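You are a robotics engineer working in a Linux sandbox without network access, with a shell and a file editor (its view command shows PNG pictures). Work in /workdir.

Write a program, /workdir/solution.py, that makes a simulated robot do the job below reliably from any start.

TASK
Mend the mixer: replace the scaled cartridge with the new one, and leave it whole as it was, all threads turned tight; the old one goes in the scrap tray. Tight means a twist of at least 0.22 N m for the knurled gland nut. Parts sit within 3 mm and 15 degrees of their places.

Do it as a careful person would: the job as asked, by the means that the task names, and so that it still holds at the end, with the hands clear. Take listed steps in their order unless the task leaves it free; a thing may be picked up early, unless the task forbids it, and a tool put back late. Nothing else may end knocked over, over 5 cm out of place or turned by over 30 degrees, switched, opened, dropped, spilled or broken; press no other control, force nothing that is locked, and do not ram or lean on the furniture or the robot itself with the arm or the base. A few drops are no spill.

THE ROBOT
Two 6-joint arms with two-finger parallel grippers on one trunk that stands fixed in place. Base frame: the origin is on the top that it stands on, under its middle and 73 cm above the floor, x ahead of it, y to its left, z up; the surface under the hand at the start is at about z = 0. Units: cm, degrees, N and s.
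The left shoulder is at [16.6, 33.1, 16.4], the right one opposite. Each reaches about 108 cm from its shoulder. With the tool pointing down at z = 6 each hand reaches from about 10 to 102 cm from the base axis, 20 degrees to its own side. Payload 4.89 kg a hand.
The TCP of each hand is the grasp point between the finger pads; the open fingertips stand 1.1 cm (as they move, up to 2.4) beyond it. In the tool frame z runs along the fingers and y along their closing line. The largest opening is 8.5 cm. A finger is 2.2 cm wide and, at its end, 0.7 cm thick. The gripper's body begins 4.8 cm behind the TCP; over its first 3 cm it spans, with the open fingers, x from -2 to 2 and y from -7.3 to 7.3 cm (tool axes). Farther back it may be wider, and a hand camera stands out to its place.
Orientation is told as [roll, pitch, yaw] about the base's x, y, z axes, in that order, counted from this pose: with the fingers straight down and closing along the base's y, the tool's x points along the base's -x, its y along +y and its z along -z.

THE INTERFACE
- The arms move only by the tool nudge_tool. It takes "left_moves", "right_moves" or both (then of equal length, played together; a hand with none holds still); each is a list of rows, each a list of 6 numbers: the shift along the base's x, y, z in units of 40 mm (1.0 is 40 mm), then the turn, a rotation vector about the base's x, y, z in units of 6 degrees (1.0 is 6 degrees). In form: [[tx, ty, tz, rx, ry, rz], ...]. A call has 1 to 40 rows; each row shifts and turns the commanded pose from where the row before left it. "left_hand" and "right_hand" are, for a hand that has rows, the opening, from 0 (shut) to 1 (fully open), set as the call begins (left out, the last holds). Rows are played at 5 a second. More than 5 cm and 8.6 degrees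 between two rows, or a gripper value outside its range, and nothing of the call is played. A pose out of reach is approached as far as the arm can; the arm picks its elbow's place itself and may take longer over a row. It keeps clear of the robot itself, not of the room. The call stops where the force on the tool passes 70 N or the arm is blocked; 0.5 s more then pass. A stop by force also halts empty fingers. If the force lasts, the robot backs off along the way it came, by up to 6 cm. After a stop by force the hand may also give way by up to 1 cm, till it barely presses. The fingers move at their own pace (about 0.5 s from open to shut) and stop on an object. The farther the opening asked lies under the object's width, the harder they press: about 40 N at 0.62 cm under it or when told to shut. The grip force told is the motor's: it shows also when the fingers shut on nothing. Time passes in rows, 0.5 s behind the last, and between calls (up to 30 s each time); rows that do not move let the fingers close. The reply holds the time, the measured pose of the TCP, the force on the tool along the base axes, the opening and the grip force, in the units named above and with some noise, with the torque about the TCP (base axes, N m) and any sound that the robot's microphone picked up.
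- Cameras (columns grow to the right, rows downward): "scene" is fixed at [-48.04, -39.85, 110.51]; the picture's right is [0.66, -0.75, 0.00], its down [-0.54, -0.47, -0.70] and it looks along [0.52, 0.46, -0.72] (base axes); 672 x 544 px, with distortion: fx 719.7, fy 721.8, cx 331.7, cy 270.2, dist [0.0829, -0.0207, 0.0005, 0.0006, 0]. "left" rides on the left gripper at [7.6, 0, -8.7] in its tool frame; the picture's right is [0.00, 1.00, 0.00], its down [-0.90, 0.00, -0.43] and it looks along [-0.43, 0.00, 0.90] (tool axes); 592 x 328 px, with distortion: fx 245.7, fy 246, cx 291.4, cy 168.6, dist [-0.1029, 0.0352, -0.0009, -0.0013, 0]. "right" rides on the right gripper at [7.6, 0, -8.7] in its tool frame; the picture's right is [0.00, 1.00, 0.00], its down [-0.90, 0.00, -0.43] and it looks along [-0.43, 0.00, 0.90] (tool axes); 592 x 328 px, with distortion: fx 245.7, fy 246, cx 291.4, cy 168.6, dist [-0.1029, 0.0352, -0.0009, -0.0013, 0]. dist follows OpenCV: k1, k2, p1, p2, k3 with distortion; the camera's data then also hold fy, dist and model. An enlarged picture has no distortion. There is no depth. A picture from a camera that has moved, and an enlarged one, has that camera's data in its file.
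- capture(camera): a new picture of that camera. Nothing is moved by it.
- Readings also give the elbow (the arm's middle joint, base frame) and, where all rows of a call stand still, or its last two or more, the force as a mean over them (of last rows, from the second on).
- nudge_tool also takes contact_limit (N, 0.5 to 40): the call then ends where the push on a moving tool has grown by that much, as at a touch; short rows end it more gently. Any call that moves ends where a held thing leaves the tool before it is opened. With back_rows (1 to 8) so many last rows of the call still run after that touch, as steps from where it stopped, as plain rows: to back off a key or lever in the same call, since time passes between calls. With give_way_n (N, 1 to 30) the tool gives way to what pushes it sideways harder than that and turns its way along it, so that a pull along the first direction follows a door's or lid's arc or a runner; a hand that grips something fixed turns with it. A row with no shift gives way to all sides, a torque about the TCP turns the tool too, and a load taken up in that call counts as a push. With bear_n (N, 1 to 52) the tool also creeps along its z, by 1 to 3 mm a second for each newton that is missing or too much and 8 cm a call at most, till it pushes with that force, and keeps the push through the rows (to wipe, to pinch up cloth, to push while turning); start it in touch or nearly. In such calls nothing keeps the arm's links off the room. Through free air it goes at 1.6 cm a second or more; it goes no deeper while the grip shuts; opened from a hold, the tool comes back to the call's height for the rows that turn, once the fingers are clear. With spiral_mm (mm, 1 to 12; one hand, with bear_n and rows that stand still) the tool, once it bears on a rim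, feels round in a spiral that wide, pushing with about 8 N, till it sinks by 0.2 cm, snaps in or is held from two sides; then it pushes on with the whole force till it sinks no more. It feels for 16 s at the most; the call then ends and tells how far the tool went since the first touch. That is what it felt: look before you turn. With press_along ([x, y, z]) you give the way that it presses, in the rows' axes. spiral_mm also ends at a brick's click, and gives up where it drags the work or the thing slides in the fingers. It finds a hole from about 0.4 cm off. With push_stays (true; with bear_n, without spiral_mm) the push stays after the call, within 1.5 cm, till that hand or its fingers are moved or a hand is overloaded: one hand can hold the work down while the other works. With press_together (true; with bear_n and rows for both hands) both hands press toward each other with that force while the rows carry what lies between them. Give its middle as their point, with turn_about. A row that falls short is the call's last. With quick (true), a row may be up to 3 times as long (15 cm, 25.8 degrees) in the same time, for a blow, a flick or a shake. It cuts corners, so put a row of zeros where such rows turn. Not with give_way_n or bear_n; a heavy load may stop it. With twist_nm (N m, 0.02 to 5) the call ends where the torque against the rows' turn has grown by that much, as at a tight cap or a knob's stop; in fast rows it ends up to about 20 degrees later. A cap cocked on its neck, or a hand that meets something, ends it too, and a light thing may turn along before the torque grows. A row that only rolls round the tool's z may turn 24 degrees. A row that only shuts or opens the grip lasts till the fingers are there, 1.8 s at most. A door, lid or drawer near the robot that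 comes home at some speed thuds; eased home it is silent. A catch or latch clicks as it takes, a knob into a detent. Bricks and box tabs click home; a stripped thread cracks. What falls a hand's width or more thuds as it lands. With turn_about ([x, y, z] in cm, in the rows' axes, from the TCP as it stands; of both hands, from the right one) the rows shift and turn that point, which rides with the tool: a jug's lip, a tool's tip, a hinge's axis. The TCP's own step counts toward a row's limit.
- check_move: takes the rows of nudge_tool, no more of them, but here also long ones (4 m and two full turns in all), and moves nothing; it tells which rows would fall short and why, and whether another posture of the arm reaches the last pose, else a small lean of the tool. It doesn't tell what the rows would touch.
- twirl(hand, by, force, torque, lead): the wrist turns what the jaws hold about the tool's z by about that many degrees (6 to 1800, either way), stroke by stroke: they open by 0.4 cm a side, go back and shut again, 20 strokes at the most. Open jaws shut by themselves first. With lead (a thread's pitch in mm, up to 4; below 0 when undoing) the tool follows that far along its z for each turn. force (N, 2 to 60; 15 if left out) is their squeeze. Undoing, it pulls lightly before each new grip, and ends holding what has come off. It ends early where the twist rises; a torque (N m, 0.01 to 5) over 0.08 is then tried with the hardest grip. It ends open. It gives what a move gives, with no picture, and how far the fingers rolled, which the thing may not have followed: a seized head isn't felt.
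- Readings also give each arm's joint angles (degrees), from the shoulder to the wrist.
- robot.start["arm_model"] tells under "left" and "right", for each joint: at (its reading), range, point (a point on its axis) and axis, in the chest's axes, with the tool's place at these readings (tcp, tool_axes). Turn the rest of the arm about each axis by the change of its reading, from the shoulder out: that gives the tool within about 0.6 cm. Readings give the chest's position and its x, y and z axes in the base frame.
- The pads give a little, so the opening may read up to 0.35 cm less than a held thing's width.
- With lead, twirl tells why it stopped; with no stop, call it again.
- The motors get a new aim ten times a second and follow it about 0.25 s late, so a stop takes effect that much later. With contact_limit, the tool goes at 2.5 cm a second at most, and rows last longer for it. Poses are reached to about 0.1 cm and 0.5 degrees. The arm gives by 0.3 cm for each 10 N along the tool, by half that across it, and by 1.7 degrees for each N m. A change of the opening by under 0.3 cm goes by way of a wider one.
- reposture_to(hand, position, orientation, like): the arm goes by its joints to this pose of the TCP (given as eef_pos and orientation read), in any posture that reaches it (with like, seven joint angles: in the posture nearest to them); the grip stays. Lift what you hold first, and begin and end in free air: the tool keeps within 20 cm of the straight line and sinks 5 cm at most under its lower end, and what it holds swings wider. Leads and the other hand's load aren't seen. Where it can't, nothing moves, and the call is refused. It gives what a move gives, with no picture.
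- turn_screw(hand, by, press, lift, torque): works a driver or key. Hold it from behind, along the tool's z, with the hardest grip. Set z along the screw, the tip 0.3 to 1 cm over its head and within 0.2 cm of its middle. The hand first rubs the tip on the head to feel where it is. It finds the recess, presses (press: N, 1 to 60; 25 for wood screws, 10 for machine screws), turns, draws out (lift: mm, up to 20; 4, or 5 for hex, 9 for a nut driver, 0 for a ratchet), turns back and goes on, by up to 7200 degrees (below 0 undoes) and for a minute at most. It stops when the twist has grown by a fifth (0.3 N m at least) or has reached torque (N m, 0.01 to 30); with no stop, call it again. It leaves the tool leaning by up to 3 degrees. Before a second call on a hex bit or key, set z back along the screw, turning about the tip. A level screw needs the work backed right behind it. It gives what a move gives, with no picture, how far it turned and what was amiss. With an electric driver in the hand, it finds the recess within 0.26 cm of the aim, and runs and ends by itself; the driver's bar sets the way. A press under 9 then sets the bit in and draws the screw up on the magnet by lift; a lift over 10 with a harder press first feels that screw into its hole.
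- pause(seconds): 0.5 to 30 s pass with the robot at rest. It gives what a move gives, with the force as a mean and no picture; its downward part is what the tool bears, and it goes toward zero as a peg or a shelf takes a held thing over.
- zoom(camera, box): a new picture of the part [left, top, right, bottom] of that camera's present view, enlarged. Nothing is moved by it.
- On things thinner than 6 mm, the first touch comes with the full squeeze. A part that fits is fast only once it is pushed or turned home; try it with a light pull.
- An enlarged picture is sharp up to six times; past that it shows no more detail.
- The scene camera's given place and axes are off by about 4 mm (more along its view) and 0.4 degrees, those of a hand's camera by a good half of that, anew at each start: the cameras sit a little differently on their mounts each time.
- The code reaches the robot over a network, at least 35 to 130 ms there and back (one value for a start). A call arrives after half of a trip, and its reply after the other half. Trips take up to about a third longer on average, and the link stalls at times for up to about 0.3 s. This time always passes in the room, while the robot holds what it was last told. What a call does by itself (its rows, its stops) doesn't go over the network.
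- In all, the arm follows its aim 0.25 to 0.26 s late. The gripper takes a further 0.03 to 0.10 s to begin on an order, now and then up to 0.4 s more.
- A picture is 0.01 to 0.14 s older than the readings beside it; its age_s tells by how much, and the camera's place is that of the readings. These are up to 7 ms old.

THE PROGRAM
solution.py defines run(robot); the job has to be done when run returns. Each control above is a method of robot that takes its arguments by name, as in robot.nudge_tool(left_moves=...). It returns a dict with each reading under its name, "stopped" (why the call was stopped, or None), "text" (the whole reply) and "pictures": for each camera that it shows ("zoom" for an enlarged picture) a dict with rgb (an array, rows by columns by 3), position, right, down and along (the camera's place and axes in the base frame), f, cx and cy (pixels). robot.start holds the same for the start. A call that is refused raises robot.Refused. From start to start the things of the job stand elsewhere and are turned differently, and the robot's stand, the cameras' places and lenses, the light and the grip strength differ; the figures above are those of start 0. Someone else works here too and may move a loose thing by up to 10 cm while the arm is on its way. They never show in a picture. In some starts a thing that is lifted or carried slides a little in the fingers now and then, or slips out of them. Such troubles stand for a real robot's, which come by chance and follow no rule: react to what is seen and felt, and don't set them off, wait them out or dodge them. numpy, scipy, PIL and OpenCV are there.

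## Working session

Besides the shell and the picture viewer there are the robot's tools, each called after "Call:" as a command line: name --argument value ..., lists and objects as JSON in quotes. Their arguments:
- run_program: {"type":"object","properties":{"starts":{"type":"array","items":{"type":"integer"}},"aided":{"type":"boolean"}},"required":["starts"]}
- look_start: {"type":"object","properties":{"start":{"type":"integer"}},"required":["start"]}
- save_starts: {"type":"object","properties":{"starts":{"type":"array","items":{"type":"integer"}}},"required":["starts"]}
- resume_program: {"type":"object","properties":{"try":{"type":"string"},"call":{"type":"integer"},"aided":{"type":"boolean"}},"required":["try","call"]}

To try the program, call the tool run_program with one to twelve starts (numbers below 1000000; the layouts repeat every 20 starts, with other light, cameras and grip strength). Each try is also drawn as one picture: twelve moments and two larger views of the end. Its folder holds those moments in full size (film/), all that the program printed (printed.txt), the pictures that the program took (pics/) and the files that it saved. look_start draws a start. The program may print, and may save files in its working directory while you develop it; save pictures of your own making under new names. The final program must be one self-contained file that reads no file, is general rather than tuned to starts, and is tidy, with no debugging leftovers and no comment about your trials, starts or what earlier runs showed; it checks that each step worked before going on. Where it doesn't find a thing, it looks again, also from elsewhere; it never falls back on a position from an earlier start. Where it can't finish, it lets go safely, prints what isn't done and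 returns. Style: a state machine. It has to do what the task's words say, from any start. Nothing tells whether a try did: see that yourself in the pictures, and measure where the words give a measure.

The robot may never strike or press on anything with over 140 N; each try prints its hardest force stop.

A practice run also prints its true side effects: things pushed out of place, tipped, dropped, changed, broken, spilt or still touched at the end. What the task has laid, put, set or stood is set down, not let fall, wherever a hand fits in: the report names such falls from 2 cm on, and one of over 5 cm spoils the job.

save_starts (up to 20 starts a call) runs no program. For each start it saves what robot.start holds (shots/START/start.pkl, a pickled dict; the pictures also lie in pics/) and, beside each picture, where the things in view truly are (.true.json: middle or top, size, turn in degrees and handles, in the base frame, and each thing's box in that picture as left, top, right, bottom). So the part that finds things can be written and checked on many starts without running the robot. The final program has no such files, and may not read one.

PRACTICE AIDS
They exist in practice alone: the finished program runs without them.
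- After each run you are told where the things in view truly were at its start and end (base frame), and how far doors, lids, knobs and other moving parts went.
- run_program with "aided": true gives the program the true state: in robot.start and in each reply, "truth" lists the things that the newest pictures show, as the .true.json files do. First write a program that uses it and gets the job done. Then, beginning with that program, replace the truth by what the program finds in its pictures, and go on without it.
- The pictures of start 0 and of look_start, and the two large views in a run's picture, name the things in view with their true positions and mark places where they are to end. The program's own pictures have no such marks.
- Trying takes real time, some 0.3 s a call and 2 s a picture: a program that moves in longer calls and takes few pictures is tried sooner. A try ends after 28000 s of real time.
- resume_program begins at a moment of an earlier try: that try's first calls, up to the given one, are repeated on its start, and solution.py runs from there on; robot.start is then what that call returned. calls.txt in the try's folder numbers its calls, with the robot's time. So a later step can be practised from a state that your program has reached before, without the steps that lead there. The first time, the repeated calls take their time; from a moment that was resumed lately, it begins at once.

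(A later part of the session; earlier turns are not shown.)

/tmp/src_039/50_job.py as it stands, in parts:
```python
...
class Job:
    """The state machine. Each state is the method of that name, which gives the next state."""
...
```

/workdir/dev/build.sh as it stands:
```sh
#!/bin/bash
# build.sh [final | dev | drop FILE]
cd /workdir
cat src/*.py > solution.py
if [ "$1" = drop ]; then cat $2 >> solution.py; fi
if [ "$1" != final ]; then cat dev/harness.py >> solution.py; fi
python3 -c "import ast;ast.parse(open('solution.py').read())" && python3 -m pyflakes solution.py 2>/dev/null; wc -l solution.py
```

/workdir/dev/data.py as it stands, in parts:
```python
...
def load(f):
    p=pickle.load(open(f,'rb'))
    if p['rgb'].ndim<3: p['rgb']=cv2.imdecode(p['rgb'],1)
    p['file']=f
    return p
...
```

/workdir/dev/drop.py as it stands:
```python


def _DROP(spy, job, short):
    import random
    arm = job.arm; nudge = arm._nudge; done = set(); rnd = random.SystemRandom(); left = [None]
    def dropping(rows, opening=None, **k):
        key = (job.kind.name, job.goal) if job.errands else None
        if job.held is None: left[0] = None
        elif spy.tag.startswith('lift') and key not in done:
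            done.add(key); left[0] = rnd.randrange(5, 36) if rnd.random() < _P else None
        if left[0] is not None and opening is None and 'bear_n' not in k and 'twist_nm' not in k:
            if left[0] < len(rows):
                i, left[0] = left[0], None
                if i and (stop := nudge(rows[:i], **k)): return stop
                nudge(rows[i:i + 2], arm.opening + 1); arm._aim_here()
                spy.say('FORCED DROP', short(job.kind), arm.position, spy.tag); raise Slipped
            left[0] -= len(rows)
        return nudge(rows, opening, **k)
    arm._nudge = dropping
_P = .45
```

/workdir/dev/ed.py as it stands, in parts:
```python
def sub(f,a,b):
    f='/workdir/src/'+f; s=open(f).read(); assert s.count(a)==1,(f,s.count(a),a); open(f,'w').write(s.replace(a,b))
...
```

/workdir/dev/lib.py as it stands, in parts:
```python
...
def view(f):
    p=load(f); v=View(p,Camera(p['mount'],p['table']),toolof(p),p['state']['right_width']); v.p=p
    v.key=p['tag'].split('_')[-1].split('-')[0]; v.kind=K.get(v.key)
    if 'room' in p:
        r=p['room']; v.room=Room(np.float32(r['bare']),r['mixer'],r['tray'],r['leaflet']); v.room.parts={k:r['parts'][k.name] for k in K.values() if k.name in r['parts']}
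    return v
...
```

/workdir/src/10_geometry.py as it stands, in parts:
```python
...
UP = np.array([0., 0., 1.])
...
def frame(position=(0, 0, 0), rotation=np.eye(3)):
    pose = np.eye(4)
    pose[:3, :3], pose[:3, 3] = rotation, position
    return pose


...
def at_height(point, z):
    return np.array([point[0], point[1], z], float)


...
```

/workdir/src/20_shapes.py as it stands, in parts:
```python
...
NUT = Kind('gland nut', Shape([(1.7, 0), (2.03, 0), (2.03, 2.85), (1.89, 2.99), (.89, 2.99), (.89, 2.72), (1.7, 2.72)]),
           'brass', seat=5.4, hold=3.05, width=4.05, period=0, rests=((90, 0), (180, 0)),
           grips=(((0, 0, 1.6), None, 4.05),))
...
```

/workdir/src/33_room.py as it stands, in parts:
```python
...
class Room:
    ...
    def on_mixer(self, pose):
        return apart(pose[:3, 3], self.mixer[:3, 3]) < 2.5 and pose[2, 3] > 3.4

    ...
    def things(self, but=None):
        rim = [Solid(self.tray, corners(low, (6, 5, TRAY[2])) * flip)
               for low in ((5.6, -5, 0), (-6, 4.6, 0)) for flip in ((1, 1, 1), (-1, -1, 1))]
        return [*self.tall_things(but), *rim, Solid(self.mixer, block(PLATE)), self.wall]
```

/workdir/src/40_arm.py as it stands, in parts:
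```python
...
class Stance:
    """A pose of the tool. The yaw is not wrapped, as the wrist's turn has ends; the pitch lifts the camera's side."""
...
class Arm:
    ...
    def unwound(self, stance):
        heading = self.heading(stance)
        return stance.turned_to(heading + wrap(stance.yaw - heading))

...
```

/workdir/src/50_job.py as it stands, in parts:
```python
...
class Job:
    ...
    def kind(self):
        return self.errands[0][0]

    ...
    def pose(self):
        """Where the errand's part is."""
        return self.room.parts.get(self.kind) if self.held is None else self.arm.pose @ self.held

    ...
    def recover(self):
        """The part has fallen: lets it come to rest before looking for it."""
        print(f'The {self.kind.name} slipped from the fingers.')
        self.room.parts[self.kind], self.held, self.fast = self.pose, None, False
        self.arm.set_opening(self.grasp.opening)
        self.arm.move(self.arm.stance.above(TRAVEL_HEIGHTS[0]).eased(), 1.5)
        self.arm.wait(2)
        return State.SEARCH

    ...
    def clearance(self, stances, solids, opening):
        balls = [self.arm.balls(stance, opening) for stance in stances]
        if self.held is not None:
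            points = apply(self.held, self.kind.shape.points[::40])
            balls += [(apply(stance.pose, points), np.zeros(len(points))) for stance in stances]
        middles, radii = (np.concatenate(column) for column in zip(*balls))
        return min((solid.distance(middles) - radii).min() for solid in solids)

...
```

```bash
cd /workdir; cat src/10_geometry.py src/20_shapes.py src/35_finding.py src/45_grasps.py
```

```text
"""Mend the mixer: strip it, change its cartridge and build it up again.

Lengths are in cm, angles in degrees, poses are 4 x 4 matrices in the base frame.
"""
import copy
import itertools
import math
import re
from collections import Counter
from dataclasses import dataclass, replace
from enum import Enum
from functools import cached_property

import cv2
import numpy as np
from scipy.optimize import least_squares
from scipy.spatial.transform import Rotation

UP = np.array([0., 0., 1.])


# ---------------------------------------------------------------- geometry

def turn(axes, *angles):
    return Rotation.from_euler(axes, angles if len(angles) > 1 else angles[0], degrees=True).as_matrix()


def frame(position=(0, 0, 0), rotation=np.eye(3)):
    pose = np.eye(4)
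    pose[:3, :3], pose[:3, 3] = rotation, position
    return pose


def apply(pose, points):
    return np.asarray(points, float) @ pose[:3, :3].T + pose[:3, 3]


def inverse(pose):
    return np.linalg.inv(pose)


def unit(vectors):
    vectors = np.asarray(vectors, float)
    return vectors / (np.linalg.norm(vectors, axis=-1, keepdims=True) + 1e-12)


def wrap(angle, period=360.):
    return (angle + period / 2) % period - period / 2


def bearing(vector):
    return math.degrees(math.atan2(vector[1], vector[0]))


def towards(angle):
    return np.array([math.cos(math.radians(angle)), math.sin(math.radians(angle)), 0.])


def angle_between(a, b):
    return math.degrees(math.acos(np.clip(unit(a) @ unit(b), -1, 1)))


def at_height(point, z):
    return np.array([point[0], point[1], z], float)


def apart(a, b):
    """Distance between two points as seen from above."""
    return math.hypot(a[0] - b[0], a[1] - b[1])


def grid(xs, ys):
    x, y = np.meshgrid(xs, ys, indexing='ij')
    return np.stack([x, y, np.zeros(x.shape)], -1)


def corners(low, high):
    return np.array(list(itertools.product(*zip(low, high))), float)


def prism(radius, top):
    return np.array([radius * towards(angle) + z * UP for angle in range(0, 360, 30) for z in (0, top)])


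# ---------------------------------------------------------------- shapes

class Shape:
    """A turned body with blocks on it, which knows the edges that a camera sees of it.

    profile: (radius, height) corners, anticlockwise; blocks: (middle, size) pairs;
    marks: (radius, height) of circles painted on faces that look up.
    """
    CELL, FACETS, SPACING = .02, 60, .15

    def __init__(self, profile=(), blocks=(), marks=()):
        self.profile = np.array(profile, float).reshape(-1, 2)
        self.blocks = [(np.array(middle, float), np.array(size, float) / 2) for middle, size in blocks]
        edges = [*self._turned_edges(), *self._block_edges()]
        edges += [self._circle(mark, (0, 1), (0, 1), True) for mark in marks]
        self.points, self.tangents, self.left, self.right, self.sharp = map(np.concatenate, zip(*edges))
        self.low, self.high = self.points.min(0), self.points.max(0)
        self.section = np.zeros((600, 200), np.uint8)
        if len(self.profile):
            cv2.fillPoly(self.section, [np.int32(self.profile / self.CELL + (0, 10))], 1)
            self.section = cv2.erode(self.section, np.ones((5, 5)))

    def _revolve(self, vector, shift=0.):
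        angles = (np.arange(self.FACETS) + shift) * 2 * np.pi / self.FACETS
        return np.c_[vector[0] * np.cos(angles), vector[0] * np.sin(angles), np.full(self.FACETS, vector[1])]

    def _circle(self, corner, left, right, sharp):
        along = self._revolve(corner, .5) - self._revolve(corner, -.5)
        return self._revolve(corner), along, self._revolve(left), self._revolve(right), np.full(self.FACETS, sharp)

    def _turned_edges(self):
        sides = np.roll(self.profile, -1, 0) - self.profile
        normals = unit(sides[:, ::-1] * (1, -1))
        for i, (corner, side, normal) in enumerate(zip(self.profile, sides, normals)):
            if corner[0] > 0:
                yield self._circle(corner, normals[i - 1], normal, normals[i - 1] @ normal < .75)
            if abs(normal[0]) > .5 and corner[0] > 0:
                count = math.ceil(np.linalg.norm(side) / self.SPACING)
                for k in range(count):
                    yield (self._revolve(corner + side * (k + .5) / count), self._revolve(side / count),
                           self._revolve(normal, -.5), self._revolve(normal, .5), np.zeros(self.FACETS, bool))

    def _block_edges(self):
        for middle, half in self.blocks:
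            for a, b, c in (np.roll(np.eye(3), k, 0) for k in range(3)):
                count = int(np.clip(2 * (half @ a) / self.SPACING, 2, 40))
                steps = (2 * np.arange(count)[:, None] + 1) / count - 1
                for left, right in ((b, c), (b, -c), (-b, c), (-b, -c)):
                    yield (middle + half * (steps * a + left + right),
                           *(np.tile(v, (count, 1)) for v in (2 * half * a / count, left, right)), np.ones(count, bool))

    def holds(self, points):
        rows = np.clip(points[..., 2] / self.CELL + 10, 0, len(self.section) - 1)
        columns = np.minimum(np.hypot(points[..., 0], points[..., 1]) / self.CELL, self.section.shape[1] - 1)
        inside = self.section[rows.astype(int), columns.astype(int)] > 0
        for middle, half in self.blocks:
            inside |= (np.abs(points - middle) < half - 2 * self.CELL).all(-1)
        return inside

    def hides(self, pose, points, eye, depth=6.):
        """Which points have this shape within some depth before them, as seen from the eye."""
        local = inverse(pose)
        points, eye = apply(local, points), apply(local, eye)
        steps = depth * np.linspace(0, 1, 36)[:, None] ** 1.6
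        return self.holds(points[:, None] + steps * unit(eye - points)[:, None]).any(1)

    def outline(self, pose, eye):
        """Points and tangents of the edges seen from the eye."""
        sight = apply(inverse(pose), eye) - self.points
        left, right = (sight * self.left).sum(1) > 0, (sight * self.right).sum(1) > 0
        chosen = (left != right) | (self.sharp & left)
        points, tangents = apply(pose, self.points[chosen]), self.tangents[chosen] @ pose[:3, :3].T
        seen = ~self.hides(pose, points, eye)
        return points[seen], tangents[seen]


def shoulder(radius, top, rounding):
    """The corners of a rounded upper rim."""
    angles = np.linspace(0, np.pi / 2, 5)
    return [(radius - rounding * (1 - math.cos(a)), top - rounding * (1 - math.sin(a))) for a in angles]


def disc(radius):
    return Shape(marks=[(radius, 0)])


@dataclass(frozen=True)
class Kind:
    """What is known of a part. Its own frame has the origin on the axis at its foot, and z up the axis."""
    name: str
    shape: Shape
    colour: str
    seat: float         # height of its foot in the mixer
    hold: float         # height of the TCP over its foot when it is held
    width: float        # the opening that holds it
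    period: int         # it looks the same after this turn about its axis; 0: after any
    rests: tuple        # the other ways in which it can lie on a level, as tilt and turn about its axis
    grips: tuple        # how it is taken when it lies: point between the pads, their line (None: across), opening


BODY = Shape([(1.27, .8), (2.4, .8), (2.4, 5), (1.6, 5), (1.6, 6.3), (1.27, 6.3)])
CARTRIDGE = Shape([(0, 0), (1.24, 0), (1.24, 3.17), (.77, 3.17), (.77, 5.05), (0, 5.05)],
                  [((0, 0, 5.7), (.56, .85, 1.4)), ((0, 0, 1.81), (.49, 3.08, .58))])
NEW = Kind('new cartridge', CARTRIDGE,
           'blue', seat=4., hold=5.9, width=1.6, period=180, rests=((90, 0), (90, 45), (90, -45), (105, 0)),
           grips=(((0, 0, 4.6), None, 1.6), ((0, 0, 1.2), None, 2.75)))
OLD = replace(NEW, name='scaled cartridge', colour='cream')
RING = Kind('pressure ring', Shape([(.85, 0), (1.48, 0), (1.48, .76), (.85, .76)]),
            'pale', seat=7.2, hold=2.52, width=2.9, period=0, rests=((90, 0),),
            grips=(((0, 0, .38), None, 2.9), ((0, 0, .6), None, 2.9)))
NUT = Kind('gland nut', Shape([(1.7, 0), (2.03, 0), (2.03, 2.85), (1.89, 2.99), (.89, 2.99), (.89, 2.72), (1.7, 2.72)]),
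           'brass', seat=5.4, hold=3.05, width=4.05, period=0, rests=((90, 0), (180, 0)),
           grips=(((0, 0, 1.6), None, 4.05),))
DOME = Kind('dome', Shape([(2.13, 0), (2.39, 0), *shoulder(2.39, 3.9, .56),
                           (.94, 3.9), (.94, 3.6), (1.7, 3.6), (2.13, 3.1)]),
            'pale', seat=5., hold=3.5, width=4.7, period=0, rests=NUT.rests,
            grips=(((0, 0, 1.9), None, 4.7),))
LEVER = Kind('lever', Shape([(0, 0), (1.29, 0), *shoulder(1.29, 2.11, .17), (0, 2.11)],
                            [((-3.1, 0, 1.65), (4.1, 1.4, .4))], [(.47, 2.14)]),
             'pale', seat=9., hold=2.55, width=2.6, period=360, rests=((90, 97), (90, -97), (180, 0), (90, 0)),
             grips=(((0, 0, 1.55), (0, 1, 0), 2.6),
                    ((-1.93, 0, 1.55), (1, 0, 0), 6.45), ((-1.93, 0, 1.05), (1, 0, 0), 6.45)))


# ---------------------------------------------------------------- finding

SEEN, SURE = .5, .6     # the match from which a part counts as seen, and from which no better one is sought
DOUBT = .08             # by how much an unusual pose has to match better than a usual one
MARKS = [(disc(.39), (x, y, .9)) for x in (-3.8, 3.8) for y in (-5.8, 5.8)] + [(disc(.47), (-.08, 0, 11.14))]


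def table_tint(views):
    """The table fills most of the space before the robot."""
    points = grid(np.arange(10, 45), np.arange(-25, 35))
    tints = [sample(view.tints, view.project(points))[view.shows(points)] for view in views]
    return np.median(np.concatenate(tints), 0)


def share(views, colour, points):
    """For each point, in what share of the pictures that show it it has a colour."""
    shown = np.array([view.shows(points) for view in views])
    hits = np.array([sample(view.coloured(colour), view.project(points)) for view in views])
    return ((hits * shown).sum(0) / np.maximum(shown.sum(0), 1)).astype(np.float32)


def find_box(inside, around, size, least):
    """The pose of the rectangle that has most of one map inside it and of another round it, or None."""
    span = np.arange(-(half := int(math.hypot(*size[:2]) / 2 / CELL) + 4), half + 1) * CELL
    best, found = least, None
    for yaw in range(-90, 90, 2):
        gap = beyond(frame(rotation=turn('z', yaw)), size, grid(span, span))
        means = [cv2.filter2D(image, -1, zone / np.float32(zone.sum()), borderType=cv2.BORDER_CONSTANT)
                 for image, zone in ((inside, gap < 0), (around, np.abs(gap - .75) < .75))]
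        score = means[0] * means[1]
        if score.max() > best:
            best, found = score.max(), frame(MAP.reshape(-1, 3)[score.argmax()], turn('z', yaw))
    return found


def find_bare(views):
    """A map of where any picture shows the table itself."""
    return np.float32(share(views, 'table', MAP) > .1)


def find_tray(views):
    red = share(views, 'red', MAP + TRAY[2] * UP)
    return find_box(red, 1 - red, TRAY, .5)


def find_leaflet(bare):
    return find_box(1 - bare, bare, LEAFLET, .3)


def find_plate(views, bare):
    return find_box(share(views, 'dark', MAP + PLATE[2] * UP), bare, PLATE, .25)


def slide(shape, pose, view, reach, step):
    """The pose, moved over the table to where the shape matches best, and that match."""
    shifts = grid(*[np.arange(-reach, reach + step / 2, step)] * 2).reshape(-1, 3)
    return shift(shape, pose, view, shifts, step * view.scale(pose[:3, 3]))


def sight_marks(view, mixer):
    """The plate's screws and the lever's dot: where each is on the mixer, and where in the picture."""
    for shape, point in MARKS:
        pose, _ = slide(shape, frame(apply(mixer, point)), view, 1., .08)
        pose = settle(shape, pose, [view], (.3, .3, 0, 0, 0, 0), .08)
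        if match(shape, pose, view) > .62:
            yield view, point, view.project(pose[:3, 3])


def calibrate(sightings, mixer):
    """The camera's mount and the mixer's pose that agree best with the sightings, and how many of them agree."""
    def poses(values):
        return (HAND_CAMERA @ frame(values[:3], turn('xyz', *values[3:6])),
                frame((*values[6:8], 0)) @ mixer @ frame(rotation=turn('z', values[8])))

    def misses(values):
        mount, pose = poses(values)
        for view, _, _ in sightings:
            view.remount(mount)
        pixels = [view.project(apply(pose, point)) - pixel for view, point, pixel in sightings]
        return np.r_[np.ravel(pixels) / .4, values / (.2, .2, .33, .25, .25, .25, 1, 1, 3)]

    best = least_squares(misses, np.zeros(9), loss='soft_l1').x
    return *poses(best), int((np.abs(misses(best)[:-9]).reshape(-1, 2).max(1) < 3).sum())


def face_spout(mixer, view):
    """Of the plate's two ways round, the one in which the lever points along -x, as the spout does."""
    return max((mixer @ frame(rotation=turn('z', yaw)) for yaw in (0, 180)),
               key=lambda pose: slide(LEVER.shape, pose @ frame(LEVER.seat * UP), view, 1., .1)[1])


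def middle(kind, pose):
    return apply(pose, kind.shape.high[2] / 2 * UP)


def put_down(kind, rotation, point, level):
    """The pose of a part that is turned so and rests on a level, with its middle over a point."""
    lowest = (kind.shape.points @ rotation[2]).min()
    return frame(at_height(point - middle(kind, frame(rotation=rotation)), level - lowest), rotation)


def resting_turns(kind):
    for tilt, roll in ((0, 0), *kind.rests):
        for yaw in range(0, 360 if tilt % 180 else max(kind.period, 1), 15):
            yield turn('ZYZ', yaw, tilt, roll)


def patches(kind, view, room):
    """Where the table holds patches of a part's colour and size that nothing else accounts for."""
    mask = np.uint8(view.coloured(kind.colour))
    for solid in room.tall_things(but=kind):
        mask[solid.shadow(view, 5) > 0] = 0
    gap = 2 * int(.15 * view.f / view.eye[2]) + 1
    _, _, stats, centres = cv2.connectedComponentsWithStats(cv2.morphologyEx(mask, cv2.MORPH_OPEN, np.ones((gap, gap))))
    for area, point in zip(stats[1:, cv2.CC_STAT_AREA], view.on_level(centres[1:], 1.5)):
        inside = (point[:2] > MAP[0, 0, :2]).all() and (point[:2] < MAP[-1, -1, :2]).all()
        if inside and 1 < area / view.scale(point) ** 2 < 40 and view.shows(point):
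            yield point


def best(fits):
    return max(fits, key=lambda fit: fit[1], default=(None, 0.))


def likeliest(fits, count):
    return [pose for pose, _ in sorted(fits, key=lambda fit: -fit[1])[:count]]


def refit(kind, pose, view, reach):
    """The pose of a part that rests about so within some reach, or propped up by something, and its match."""
    lying = abs(pose[2, 2]) < .9
    lean, spin = 5 if lying and kind.period else 0, 10 if lying or kind.period else 0
    pose, _ = slide(kind.shape, pose, view, reach, reach / 12)
    fits = []
    for freedom, doubt in (((.4, .4, 0, lean, lean, spin), 0), ((.4, .4, .3, 10, 10, spin), DOUBT)):
        for near in (.3, .1):
            pose = settle(kind.shape, pose, [view], freedom, near)
        if not doubt or -.15 < apply(pose, kind.shape.points)[:, 2].min() < PLATE[2] + .15:
            fits.append((pose, match(kind.shape, pose, view) - doubt))
    return best(fits)


def looks_like(kind, pose, view):
    """Whether a fit has the part's colour; the plate looks as pale where it shines, but keeps its slate hue.

    A ring that is seen edge-on doesn't count, as any straight edge looks like that.
    """
    inside = Solid(pose, kind.shape.points).shadow(view)
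    own, slate = ((view.coloured(colour) * inside).sum() for colour in (kind.colour, 'slate'))
    edge_on = kind is RING and abs(unit(view.eye - pose[:3, 3]) @ pose[:3, 2]) < .2
    return own > .2 * inside.sum() and slate < .75 * inside.sum() and not edge_on


def lies_free(kind, pose, view, room):
    """Whether a fit looks like the part, and has table, plate or tray round it; a drawing on the leaflet has not."""
    solid, border = Solid(pose, kind.shape.points), int(.4 * view.scale(pose[:3, 3]))
    around = solid.shadow(view, 2 * border) - solid.shadow(view, border)
    ground = np.max([view.coloured(colour) for colour in ('table', 'dark', 'red')], 0)
    gap = min(other.distance(middle(kind, pose)) for other in room.tall_things(but=kind))
    return gap > .5 and looks_like(kind, pose, view) and (ground * around).sum() > .5 * around.sum()


def find_resting(kind, point, view, room):
    """The pose of a part that rests in any way near a point, and its match."""
    guesses = [put_down(kind, rotation, point, room.level(point)) for rotation in resting_turns(kind)]
    rough = [slide(kind.shape, pose, view, 2.4, .2) for pose in guesses]
    fits = [refit(kind, pose, view, .6) for pose in likeliest(rough, 8)]
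    return best(fit for fit in fits if lies_free(kind, fit[0], view, room))


def sink(kind, pose, view, shape, place):
    """The pose, moved along the line of sight to where the part meets the table or a shape in some place."""
    shifts = np.outer(np.arange(-1.5, 1.5, .05), unit(middle(kind, pose) - view.eye))
    points = apply(pose, kind.shape.points[::3]) + shifts[:, None]
    meets = (shape.holds(apply(inverse(place), points)) | (points[..., 2] < 0)).any(1)
    return frame(shifts[meets.argmax() - 1]) @ pose if meets.any() and not meets[0] else pose


def find_on_part(kind, other, view, room):
    """The pose of a part that has come to rest on another one or against it, and its match."""
    under = other.shape, room.parts[other]
    view, point, fits = view.without(*under), middle(other, under[1]), []
    solid, rests = room.solid(other), list(resting_turns(kind))
    leans = [turn('ZYZ', way, tilt, -way) for tilt in (20, 45) for way in range(0, 360, 30)]
    for level, (rotations, lean) in itertools.product((0, solid.points[:, 2].max()), ((rests, 0), (leans, 10))):
        rough = [slide(kind.shape, put_down(kind, rotation, point, level), view, 4., .25) for rotation in rotations]
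        for pose in likeliest(rough, 3):
            for near in (.3, .1, .1):
                pose = sink(kind, pose, view, *under) if near < .3 else pose
                pose = settle(kind.shape, pose, [view], (.4, .4, 0, lean, lean, 10), near, others=[under])
            if solid.distance(apply(pose, kind.shape.points)).min() < .5 and looks_like(kind, pose, view):
                fits.append((pose, match(kind.shape, pose, view, [under]) - DOUBT * bool(lean)))
    return best(fits)


def find_on_mixer(kind, view, room):
    """The pose of a part that sits on the mixer, home or not, and its match."""
    lifts, body = np.outer(np.arange(-.2, 3.6, .05), UP), [(BODY, room.mixer)]
    rough = [shift(kind.shape, room.seat(kind) @ frame(rotation=turn('z', yaw)), view, lifts, 2.)
             for yaw in range(0, max(kind.period, 1), 15)]
    pose = settle(kind.shape, best(rough)[0], [view], (.01, .01, .3, .3, .3, 8 if kind.period else 0), .1, others=body)
    home = pose[2, 3] < kind.seat + .6
    fits = [(pose, match(kind.shape, pose, view, body) - (0 if home else DOUBT))]
    if fits[0][1] < SURE or not home:
        fits += cocked_fits(kind, pose[:3, :3], view, room)
    return best(fits)


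def cocked_fits(kind, rotation, view, room):
    """Poses in which a part may hang aslant on the mixer, and their matches."""
    seat, body = room.seat(kind)[:3, 3], [(BODY, room.mixer)]
    shifts = np.concatenate([grid(*[np.arange(-1.6, 1.7, .2)] * 2).reshape(-1, 3) + lift * UP for lift in (1, 2, 3, 4)])
    leans = [turn('ZYZ', way, tilt, -way) for tilt in (10, 25, 40) for way in range(0, 360, 30)]
    rough = [shift(kind.shape, frame(seat, lean @ rotation), view, shifts, .15 * view.scale(seat)) for lean in leans]
    for pose in [room.parts[kind], *likeliest(rough, 5)]:
        for near in (.3, .1):
            pose = settle(kind.shape, pose, [view], (.4, .4, .6, 10, 10, 10 if kind.period else 0), near, others=body)
        if pose[2, 3] > kind.seat + .4 and room.on_mixer(pose) and looks_like(kind, pose, view):
            yield pose, match(kind.shape, pose, view, body) - DOUBT


def find_in_hand(kind, pose, view):
    """The pose of a held part that should be about there, and its match.

    It slides mostly along the fingers; more than that is believed only if it matches clearly better.
    """
    axes, spin = view.tool[:3, :3], 5 if kind.period else 0
    fits = []
    for across, freedom, doubt in ((0, (.01, .04, .3, 0, 0, spin), 0), (.6, (.2, .04, .3, 1, 6, spin), DOUBT)):
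        slips = grid(np.arange(-across, across + .01, .075), np.arange(-.9, .91, .075)).reshape(-1, 3)
        shifts = slips[:, (0, 2, 1)] @ axes.T
        fit = settle(kind.shape, shift(kind.shape, pose, view, shifts, 2.)[0], [view], freedom, .1, axes)
        fits.append((fit, match(kind.shape, fit, view) - doubt))
    return best(fits)


# ---------------------------------------------------------------- grasps

YAWS = sorted(range(-165, 181, 15), key=abs)
DETOUR = 1.             # the cost of a grasp that only moves a part to a better place


@dataclass(frozen=True, eq=False)
class Grasp:
    """A way to take a part."""
    stance: Stance
    width: float
    resting: np.ndarray     # how the part is turned when it is set down, for a hand without yaw
    cost: float
    direct: bool = False    # whether it holds the part as is needed to fit it

    @property
    def opening(self):
        return min(self.width + 2, WIDEST)

    def distance(self, other):
        """How unlike another grasp it is; 20 degrees count as much as 1 cm."""
        a, b = self.stance, other.stance
        return (np.linalg.norm(a.position - b.position) + math.hypot(a.yaw - b.yaw, a.pitch - b.pitch) / 20
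                + abs(self.width - other.width) + abs(self.cost - other.cost))


def upright(pose):
    return pose[2, 2] > .97


def direct_grasps(kind, pose):
    """From straight above; the lever only with its arm between the fingers."""
    facing = bearing(pose[:3, 0])
    for rank, yaw in enumerate(np.add(facing, (0, 15, -15, 180)) if kind is LEVER else YAWS):
        stance = Stance(apply(pose, kind.hold * UP), yaw)
        yield Grasp(stance, kind.width, turn('z', facing - yaw), .01 * rank, direct=True)


def pinches(kind, pose):
    """Where fingers that close along a level line hold a part: the point between them, the hand's yaw and the width."""
    axis, length = pose[:3, 2], kind.shape.high[2]
    for point, line, width in (*kind.grips, (length / 2 * UP, UP, length)):
        if line is None:
            yaws = [bearing(axis)] if abs(axis[2]) < .97 else range(0, 180, 30)
        else:
            line = pose[:3, :3] @ line
            yaws = [bearing(line) + 90] if abs(line[2]) < .3 else []
        yield from ((point, yaw + flip, width) for yaw in yaws for flip in (0, 180))


def righting(kind, rotation):
    """The swing about y that stands a part up, or lays it on its side if it is upside down; 0 if there is none."""
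    x, y, z = rotation[:, 2]
    swing = math.degrees(math.atan2(-x, z))
    if upright(rotation) or abs(y) > .3:
        return 0
    if abs(swing) > 135:
        return 0 if kind is LEVER and abs(rotation[1, 0]) < .9 else (swing - 90) % 360
    # The ring is too low for a hand that leans far: it is set down aslant, and settles by itself.
    return min(swing, 2 * LEAN) if kind is RING else swing


def grip_depth(kind, rotation, point, pitch):
    """How far fingers with that pitch can reach past a point of a resting part and still clear the table."""
    height = apply(put_down(kind, rotation, np.zeros(3), 0), point)[2]
    return min((height - .1 - 1.1 * abs(math.sin(math.radians(pitch)))) / math.cos(math.radians(pitch)), 1.2)


def other_grasps(kind, pose):
    """Those that help a fallen part to its feet, and those that only move a part."""
    for rank, (point, yaw, width) in enumerate(pinches(kind, pose)):
        rotation = turn('z', -yaw) @ pose[:3, :3]
        ways = [(lean * LEAN, 0, DETOUR + .2 * abs(lean)) for lean in (0, .5, -.5, 1, -1)]
        if swing := righting(kind, rotation):
            ways.append((np.clip(-swing, -LEAN, 45), swing, 0))
        for pitch, swing, cost in ways:
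            resting = turn('y', swing) @ rotation
            depth = min(grip_depth(kind, rotation, point, pitch), grip_depth(kind, resting, point, pitch + swing))
            if depth > .2 and -LEAN <= pitch + swing < 80:
                position = apply(Stance(apply(pose, point), yaw, pitch).pose, (depth - fingertip(width)) * UP)
                if kind is LEVER and swing and pose[2, 2] < -.9:
                    position += .5 * towards(yaw)       # only a pad's low corner meets the arm of an overturned lever
                yield Grasp(Stance(position, yaw, pitch), width, resting, cost + .01 * rank)
```

```bash
cd /workdir; grep -n "FORCED\|RECOVER" runs/046_start446/log.txt | head; awk '/FORCED DROP nut/{f=1} f{print; n++} n>22{exit}' runs/046_start446/log.txt | cut -c1-220; ls shots | tr '\n' ' '
```

```text
153:## FORCED DROP nut [24.01 19.9  27.57] set_down_nut-tab
154:## RECOVER nut-tab 1 t 179.4
## FORCED DROP nut [24.01 19.9  27.57] set_down_nut-tab
## RECOVER nut-tab 1 t 179.4
## The gland nut slipped from the fingers.
133 nudge {moves: 1, hand: 0.71} t=180.7 p=[24.01, 19.9, 27.56] o=[-0.1, 0.0, -138.2] F=[-0.6, -0.3, -1.6] T=-0.02 w=6.13 gf=0.1 
134 nudge {moves: 1} t=181.5 p=[24.01, 19.9, 27.55] o=[-0.1, 0.0, -138.2] F=[-0.5, -0.1, 0.3] T=-0.03 w=6.13 gf=0.0 
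135 pause {seconds: 2} t=184.1 p=[24.01, 19.91, 27.55] o=[-0.1, 0.0, -138.2] F=[0.0, -0.6, -0.2] T=-0.01 w=6.13 gf=0.0 
## SEARCH nut-tab 1 t 184.1
137 nudge {moves: 1, hand: 1.0} t=184.9 p=[24.03, 19.92, 25.91] o=[-0.1, 0.0, -138.3] F=[0.4, 0.8, 0.5] T=-0.01 w=8.52 gf=0.1 
138 nudge {moves: 1} t=185.7 p=[24.03, 19.94, 23.92] o=[-0.1, 0.0, -138.2] F=[0.2, 0.5, 0.4] T=-0.01 w=8.52 gf=0.0 
139 capture search_nut-tab
141 nudge {moves: 1} t=186.7 p=[24.01, 19.93, 25.89] o=[-0.1, 0.0, -138.3] F=[-0.4, 0.1, -0.1] T=-0.01 w=8.52 gf=0.1 
142 nudge {moves: 30, hand: 1.0} t=193.3 p=[24.0, 19.98, 25.86] o=[0.1, 0.1, 11.7] F=[0.1, -0.1, -0.6] T=0.01 w=8.52 gf=0.0 
143 nudge {moves: 1} t=194.0 p=[23.91, 19.91, 23.9] o=[0.1, 0.2, 11.8] F=[-0.7, -1.1, 0.3] T=0.03 w=8.52 gf=0.2 
144 capture search_nut-tab
146 nudge {moves: 4} t=195.7 p=[24.07, 19.87, 31.84] o=[0.1, 0.1, 11.8] F=[-0.1, 0.7, -0.1] T=0.01 w=8.52 gf=0.1 
147 nudge {moves: 10, hand: 1.0} t=198.3 p=[33.69, -17.96, 37.91] o=[0.4, 0.2, 0.0] F=[0.1, 0.5, -0.1] T=-0.01 w=8.52 gf=0.1 
148 capture search_nut-tab
150 nudge {moves: 26, hand: 1.0} t=204.3 p=[30.08, -17.87, 37.88] o=[0.2, 0.2, -179.9] F=[0.2, 0.4, -0.4] T=-0.01 w=8.52 gf=0.0 
151 capture search_nut-tab
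153 nudge {moves: 6, hand: 1.0} t=206.2 p=[29.95, 6.23, 37.83] o=[0.5, 0.3, 180.0] F=[0.0, 0.7, 0.7] T=0.02 w=8.52 gf=0.0 
154 capture search_nut-tab
156 nudge {moves: 6, hand: 1.0} t=208.2 p=[30.03, 28.21, 37.92] o=[0.4, 0.3, 180.0] F=[-0.9, 0.4, 0.0] T=0.02 w=8.52 gf=0.0 
157 capture search_nut-tab
0 1 10 11 12 13 14 15 16 17 18 19 2 223 229 232 236 244 248 3 4 5 6 7 8 9 
```

Call:
save_starts --starts '[446]'

```text
shots/446: start.pkl, pics/000_scene.true.json, pics/000_right.true.json, pics/000_left.true.json
```

```bash
cd /workdir; cat > dev/q1.py <<'E'
from lib import *
import pickle
st=pickle.load(open('/workdir/shots/446/start.pkl','rb'))
class R: start=st; Refused=Exception
job=Job(R); v=view('/workdir/runs/046_start446/139_search_nut-tab.pkl'); job.room=room=v.room
print('stale nut',room.parts[NUT][:3,3])
for yaw in (-138,-98,12):
    s=job.arm.unwound(Stance(at_height(room.mixer[:3,3],18),yaw))
    print(yaw,[round(job.clearance([s],[t],8.5),1) for t in room.things()],[k.name for k in room.parts])
E
cd dev; python3 q1.py
```

```text
stale nut [24.01 19.9  24.7 ]
-138 [np.float64(12.8), np.float64(10.9), np.float64(12.4), np.float64(26.1), np.float64(18.9), np.float64(7.5), np.float64(9.4), np.float64(-4.5), np.float64(31.1), np.float64(27.6), np.float64(20.7), np.float64(20.2), np.float64(19.7), np.float64(26.5), np.float64(16.1), np.float64(26.1)] ['new cartridge', 'scaled cartridge', 'pressure ring', 'gland nut', 'dome', 'lever']
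-98 [np.float64(12.0), np.float64(10.8), np.float64(12.4), np.float64(23.4), np.float64(18.7), np.float64(7.5), np.float64(9.4), np.float64(-4.5), np.float64(33.7), np.float64(29.1), np.float64(21.9), np.float64(22.3), np.float64(21.5), np.float64(28.8), np.float64(16.1), np.float64(26.1)] ['new cartridge', 'scaled cartridge', 'pressure ring', 'gland nut', 'dome', 'lever']
12 [np.float64(14.9), np.float64(10.9), np.float64(12.8), np.float64(22.8), np.float64(17.4), np.float64(7.5), np.float64(9.4), np.float64(-4.5), np.float64(30.3), np.float64(27.6), np.float64(20.7), np.float64(19.3), np.float64(19.1), np.float64(25.9), np.float64(16.1), np.float64(26.1)] ['new cartridge', 'scaled cartridge', 'pressure ring', 'gland nut', 'dome', 'lever']
```

```bash
cd /workdir; cat dev/ed.py; cat > dev/e13.py <<'E'
from ed import *
sub('50_job.py','''        """The part has fallen: lets it come to rest before looking for it."""
        print(f'The {self.kind.name} slipped from the fingers.')
        self.room.parts[self.kind], self.held, self.fast = self.pose, None, False
''','''        """The part has fallen: takes it to be somewhere below, and lets it come to rest before looking for it."""
        print(f'The {self.kind.name} slipped from the fingers.')
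        fall = max((self.over_seat if self.room.on_mixer(self.pose) else self.pose[2, 3]) - 3, 0)
        self.room.parts[self.kind], self.held, self.fast = frame(-fall * UP) @ self.pose, None, False
''')
E
cd dev; python3 e13.py; cd ..; grep -n -A9 "def recover" src/50_job.py; cat dev/stack.py
```

```text
def sub(f,a,b):
    f='/workdir/src/'+f; s=open(f).read(); assert s.count(a)==1,(f,s.count(a),a); open(f,'w').write(s.replace(a,b))
def between(f,a,b,new):
    f='/workdir/src/'+f; s=open(f).read(); assert s.count(a)==1,(f,s.count(a),a); i=s.index(a); j=s.index(b,i+len(a)) if b else len(s); open(f,'w').write(s[:i]+new+s[j:])
277:    def recover(self):
278-        """The part has fallen: takes it to be somewhere below, and lets it come to rest before looking for it."""
279-        print(f'The {self.kind.name} slipped from the fingers.')
280-        fall = max((self.over_seat if self.room.on_mixer(self.pose) else self.pose[2, 3]) - 3, 0)
281-        self.room.parts[self.kind], self.held, self.fast = frame(-fall * UP) @ self.pose, None, False
282-        self.arm.set_opening(self.grasp.opening)
283-        self.arm.move(self.arm.stance.above(TRAVEL_HEIGHTS[0]).eased(), 1.5)
284-        self.arm.wait(2)
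285-        return State.SEARCH
286-


def _DROP(spy, job, short):
    import random
    rnd = random.SystemRandom(); count = Counter(); arm = job.arm
    MOST = {('ring', 'TABLE'): 2, ('ring', 'MIXER'): 1, ('nut', 'TABLE'): 1, ('dome', 'TABLE'): rnd.random() < .4, ('scaled', 'TRAY'): rnd.random() < .4, ('new', 'MIXER'): rnd.random() < .4}
    def hook(name):
        f = getattr(job, name)
        def g():
            key = (short(job.kind), job.goal.name); room = job.room
            parked = [k for k in room.loose(but=job.kind) if k not in (NEW, OLD)]
            if parked and job.grasp.direct and count[key] < MOST.get(key, 0):
                count[key] += 1
                other = rnd.choice(parked); pose = room.parts[other]
                local = (-rnd.choice((0, 0, rnd.uniform(0, 3))) if other is LEVER else 0, 0, 0)
                point = apply(pose, local) + rnd.uniform(0, 1.6) * towards(rnd.uniform(0, 360))
                top = apply(pose, other.shape.points)[:, 2].max()
                place = put_down(job.kind, turn('z', arm.stance.yaw) @ job.grasp.resting, point, top + rnd.uniform(.5, 3))
                stance = job.stance_for(place, job.held)
                if job.go(stance.at(16), then=stance):
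                    arm.move(stance, 1.5); arm.set_opening(job.grasp.opening)
                    spy.say('STACK', short(job.kind), 'on', short(other), loud=True); raise Slipped
            return f()
        setattr(job, name, g)
    hook('set_down'); hook('insert')
```

```bash
cd /workdir; sed -e 's/left\[0\] = rnd.randrange(5, 36) if rnd.random() < _P else None/left[0] = (rnd.randrange(7, 17) if job.goal is not Goal.MIXER else rnd.randrange(14, 40)) if rnd.random() < _P else None/' dev/drop.py > dev/drop2.py; diff dev/drop.py dev/drop2.py; dev/build.sh drop dev/drop2.py
```

```text
10c10
<             done.add(key); left[0] = rnd.randrange(5, 36) if rnd.random() < _P else None
---
>             done.add(key); left[0] = (rnd.randrange(7, 17) if job.goal is not Goal.MIXER else rnd.randrange(14, 40)) if rnd.random() < _P else None
1648 solution.py
```

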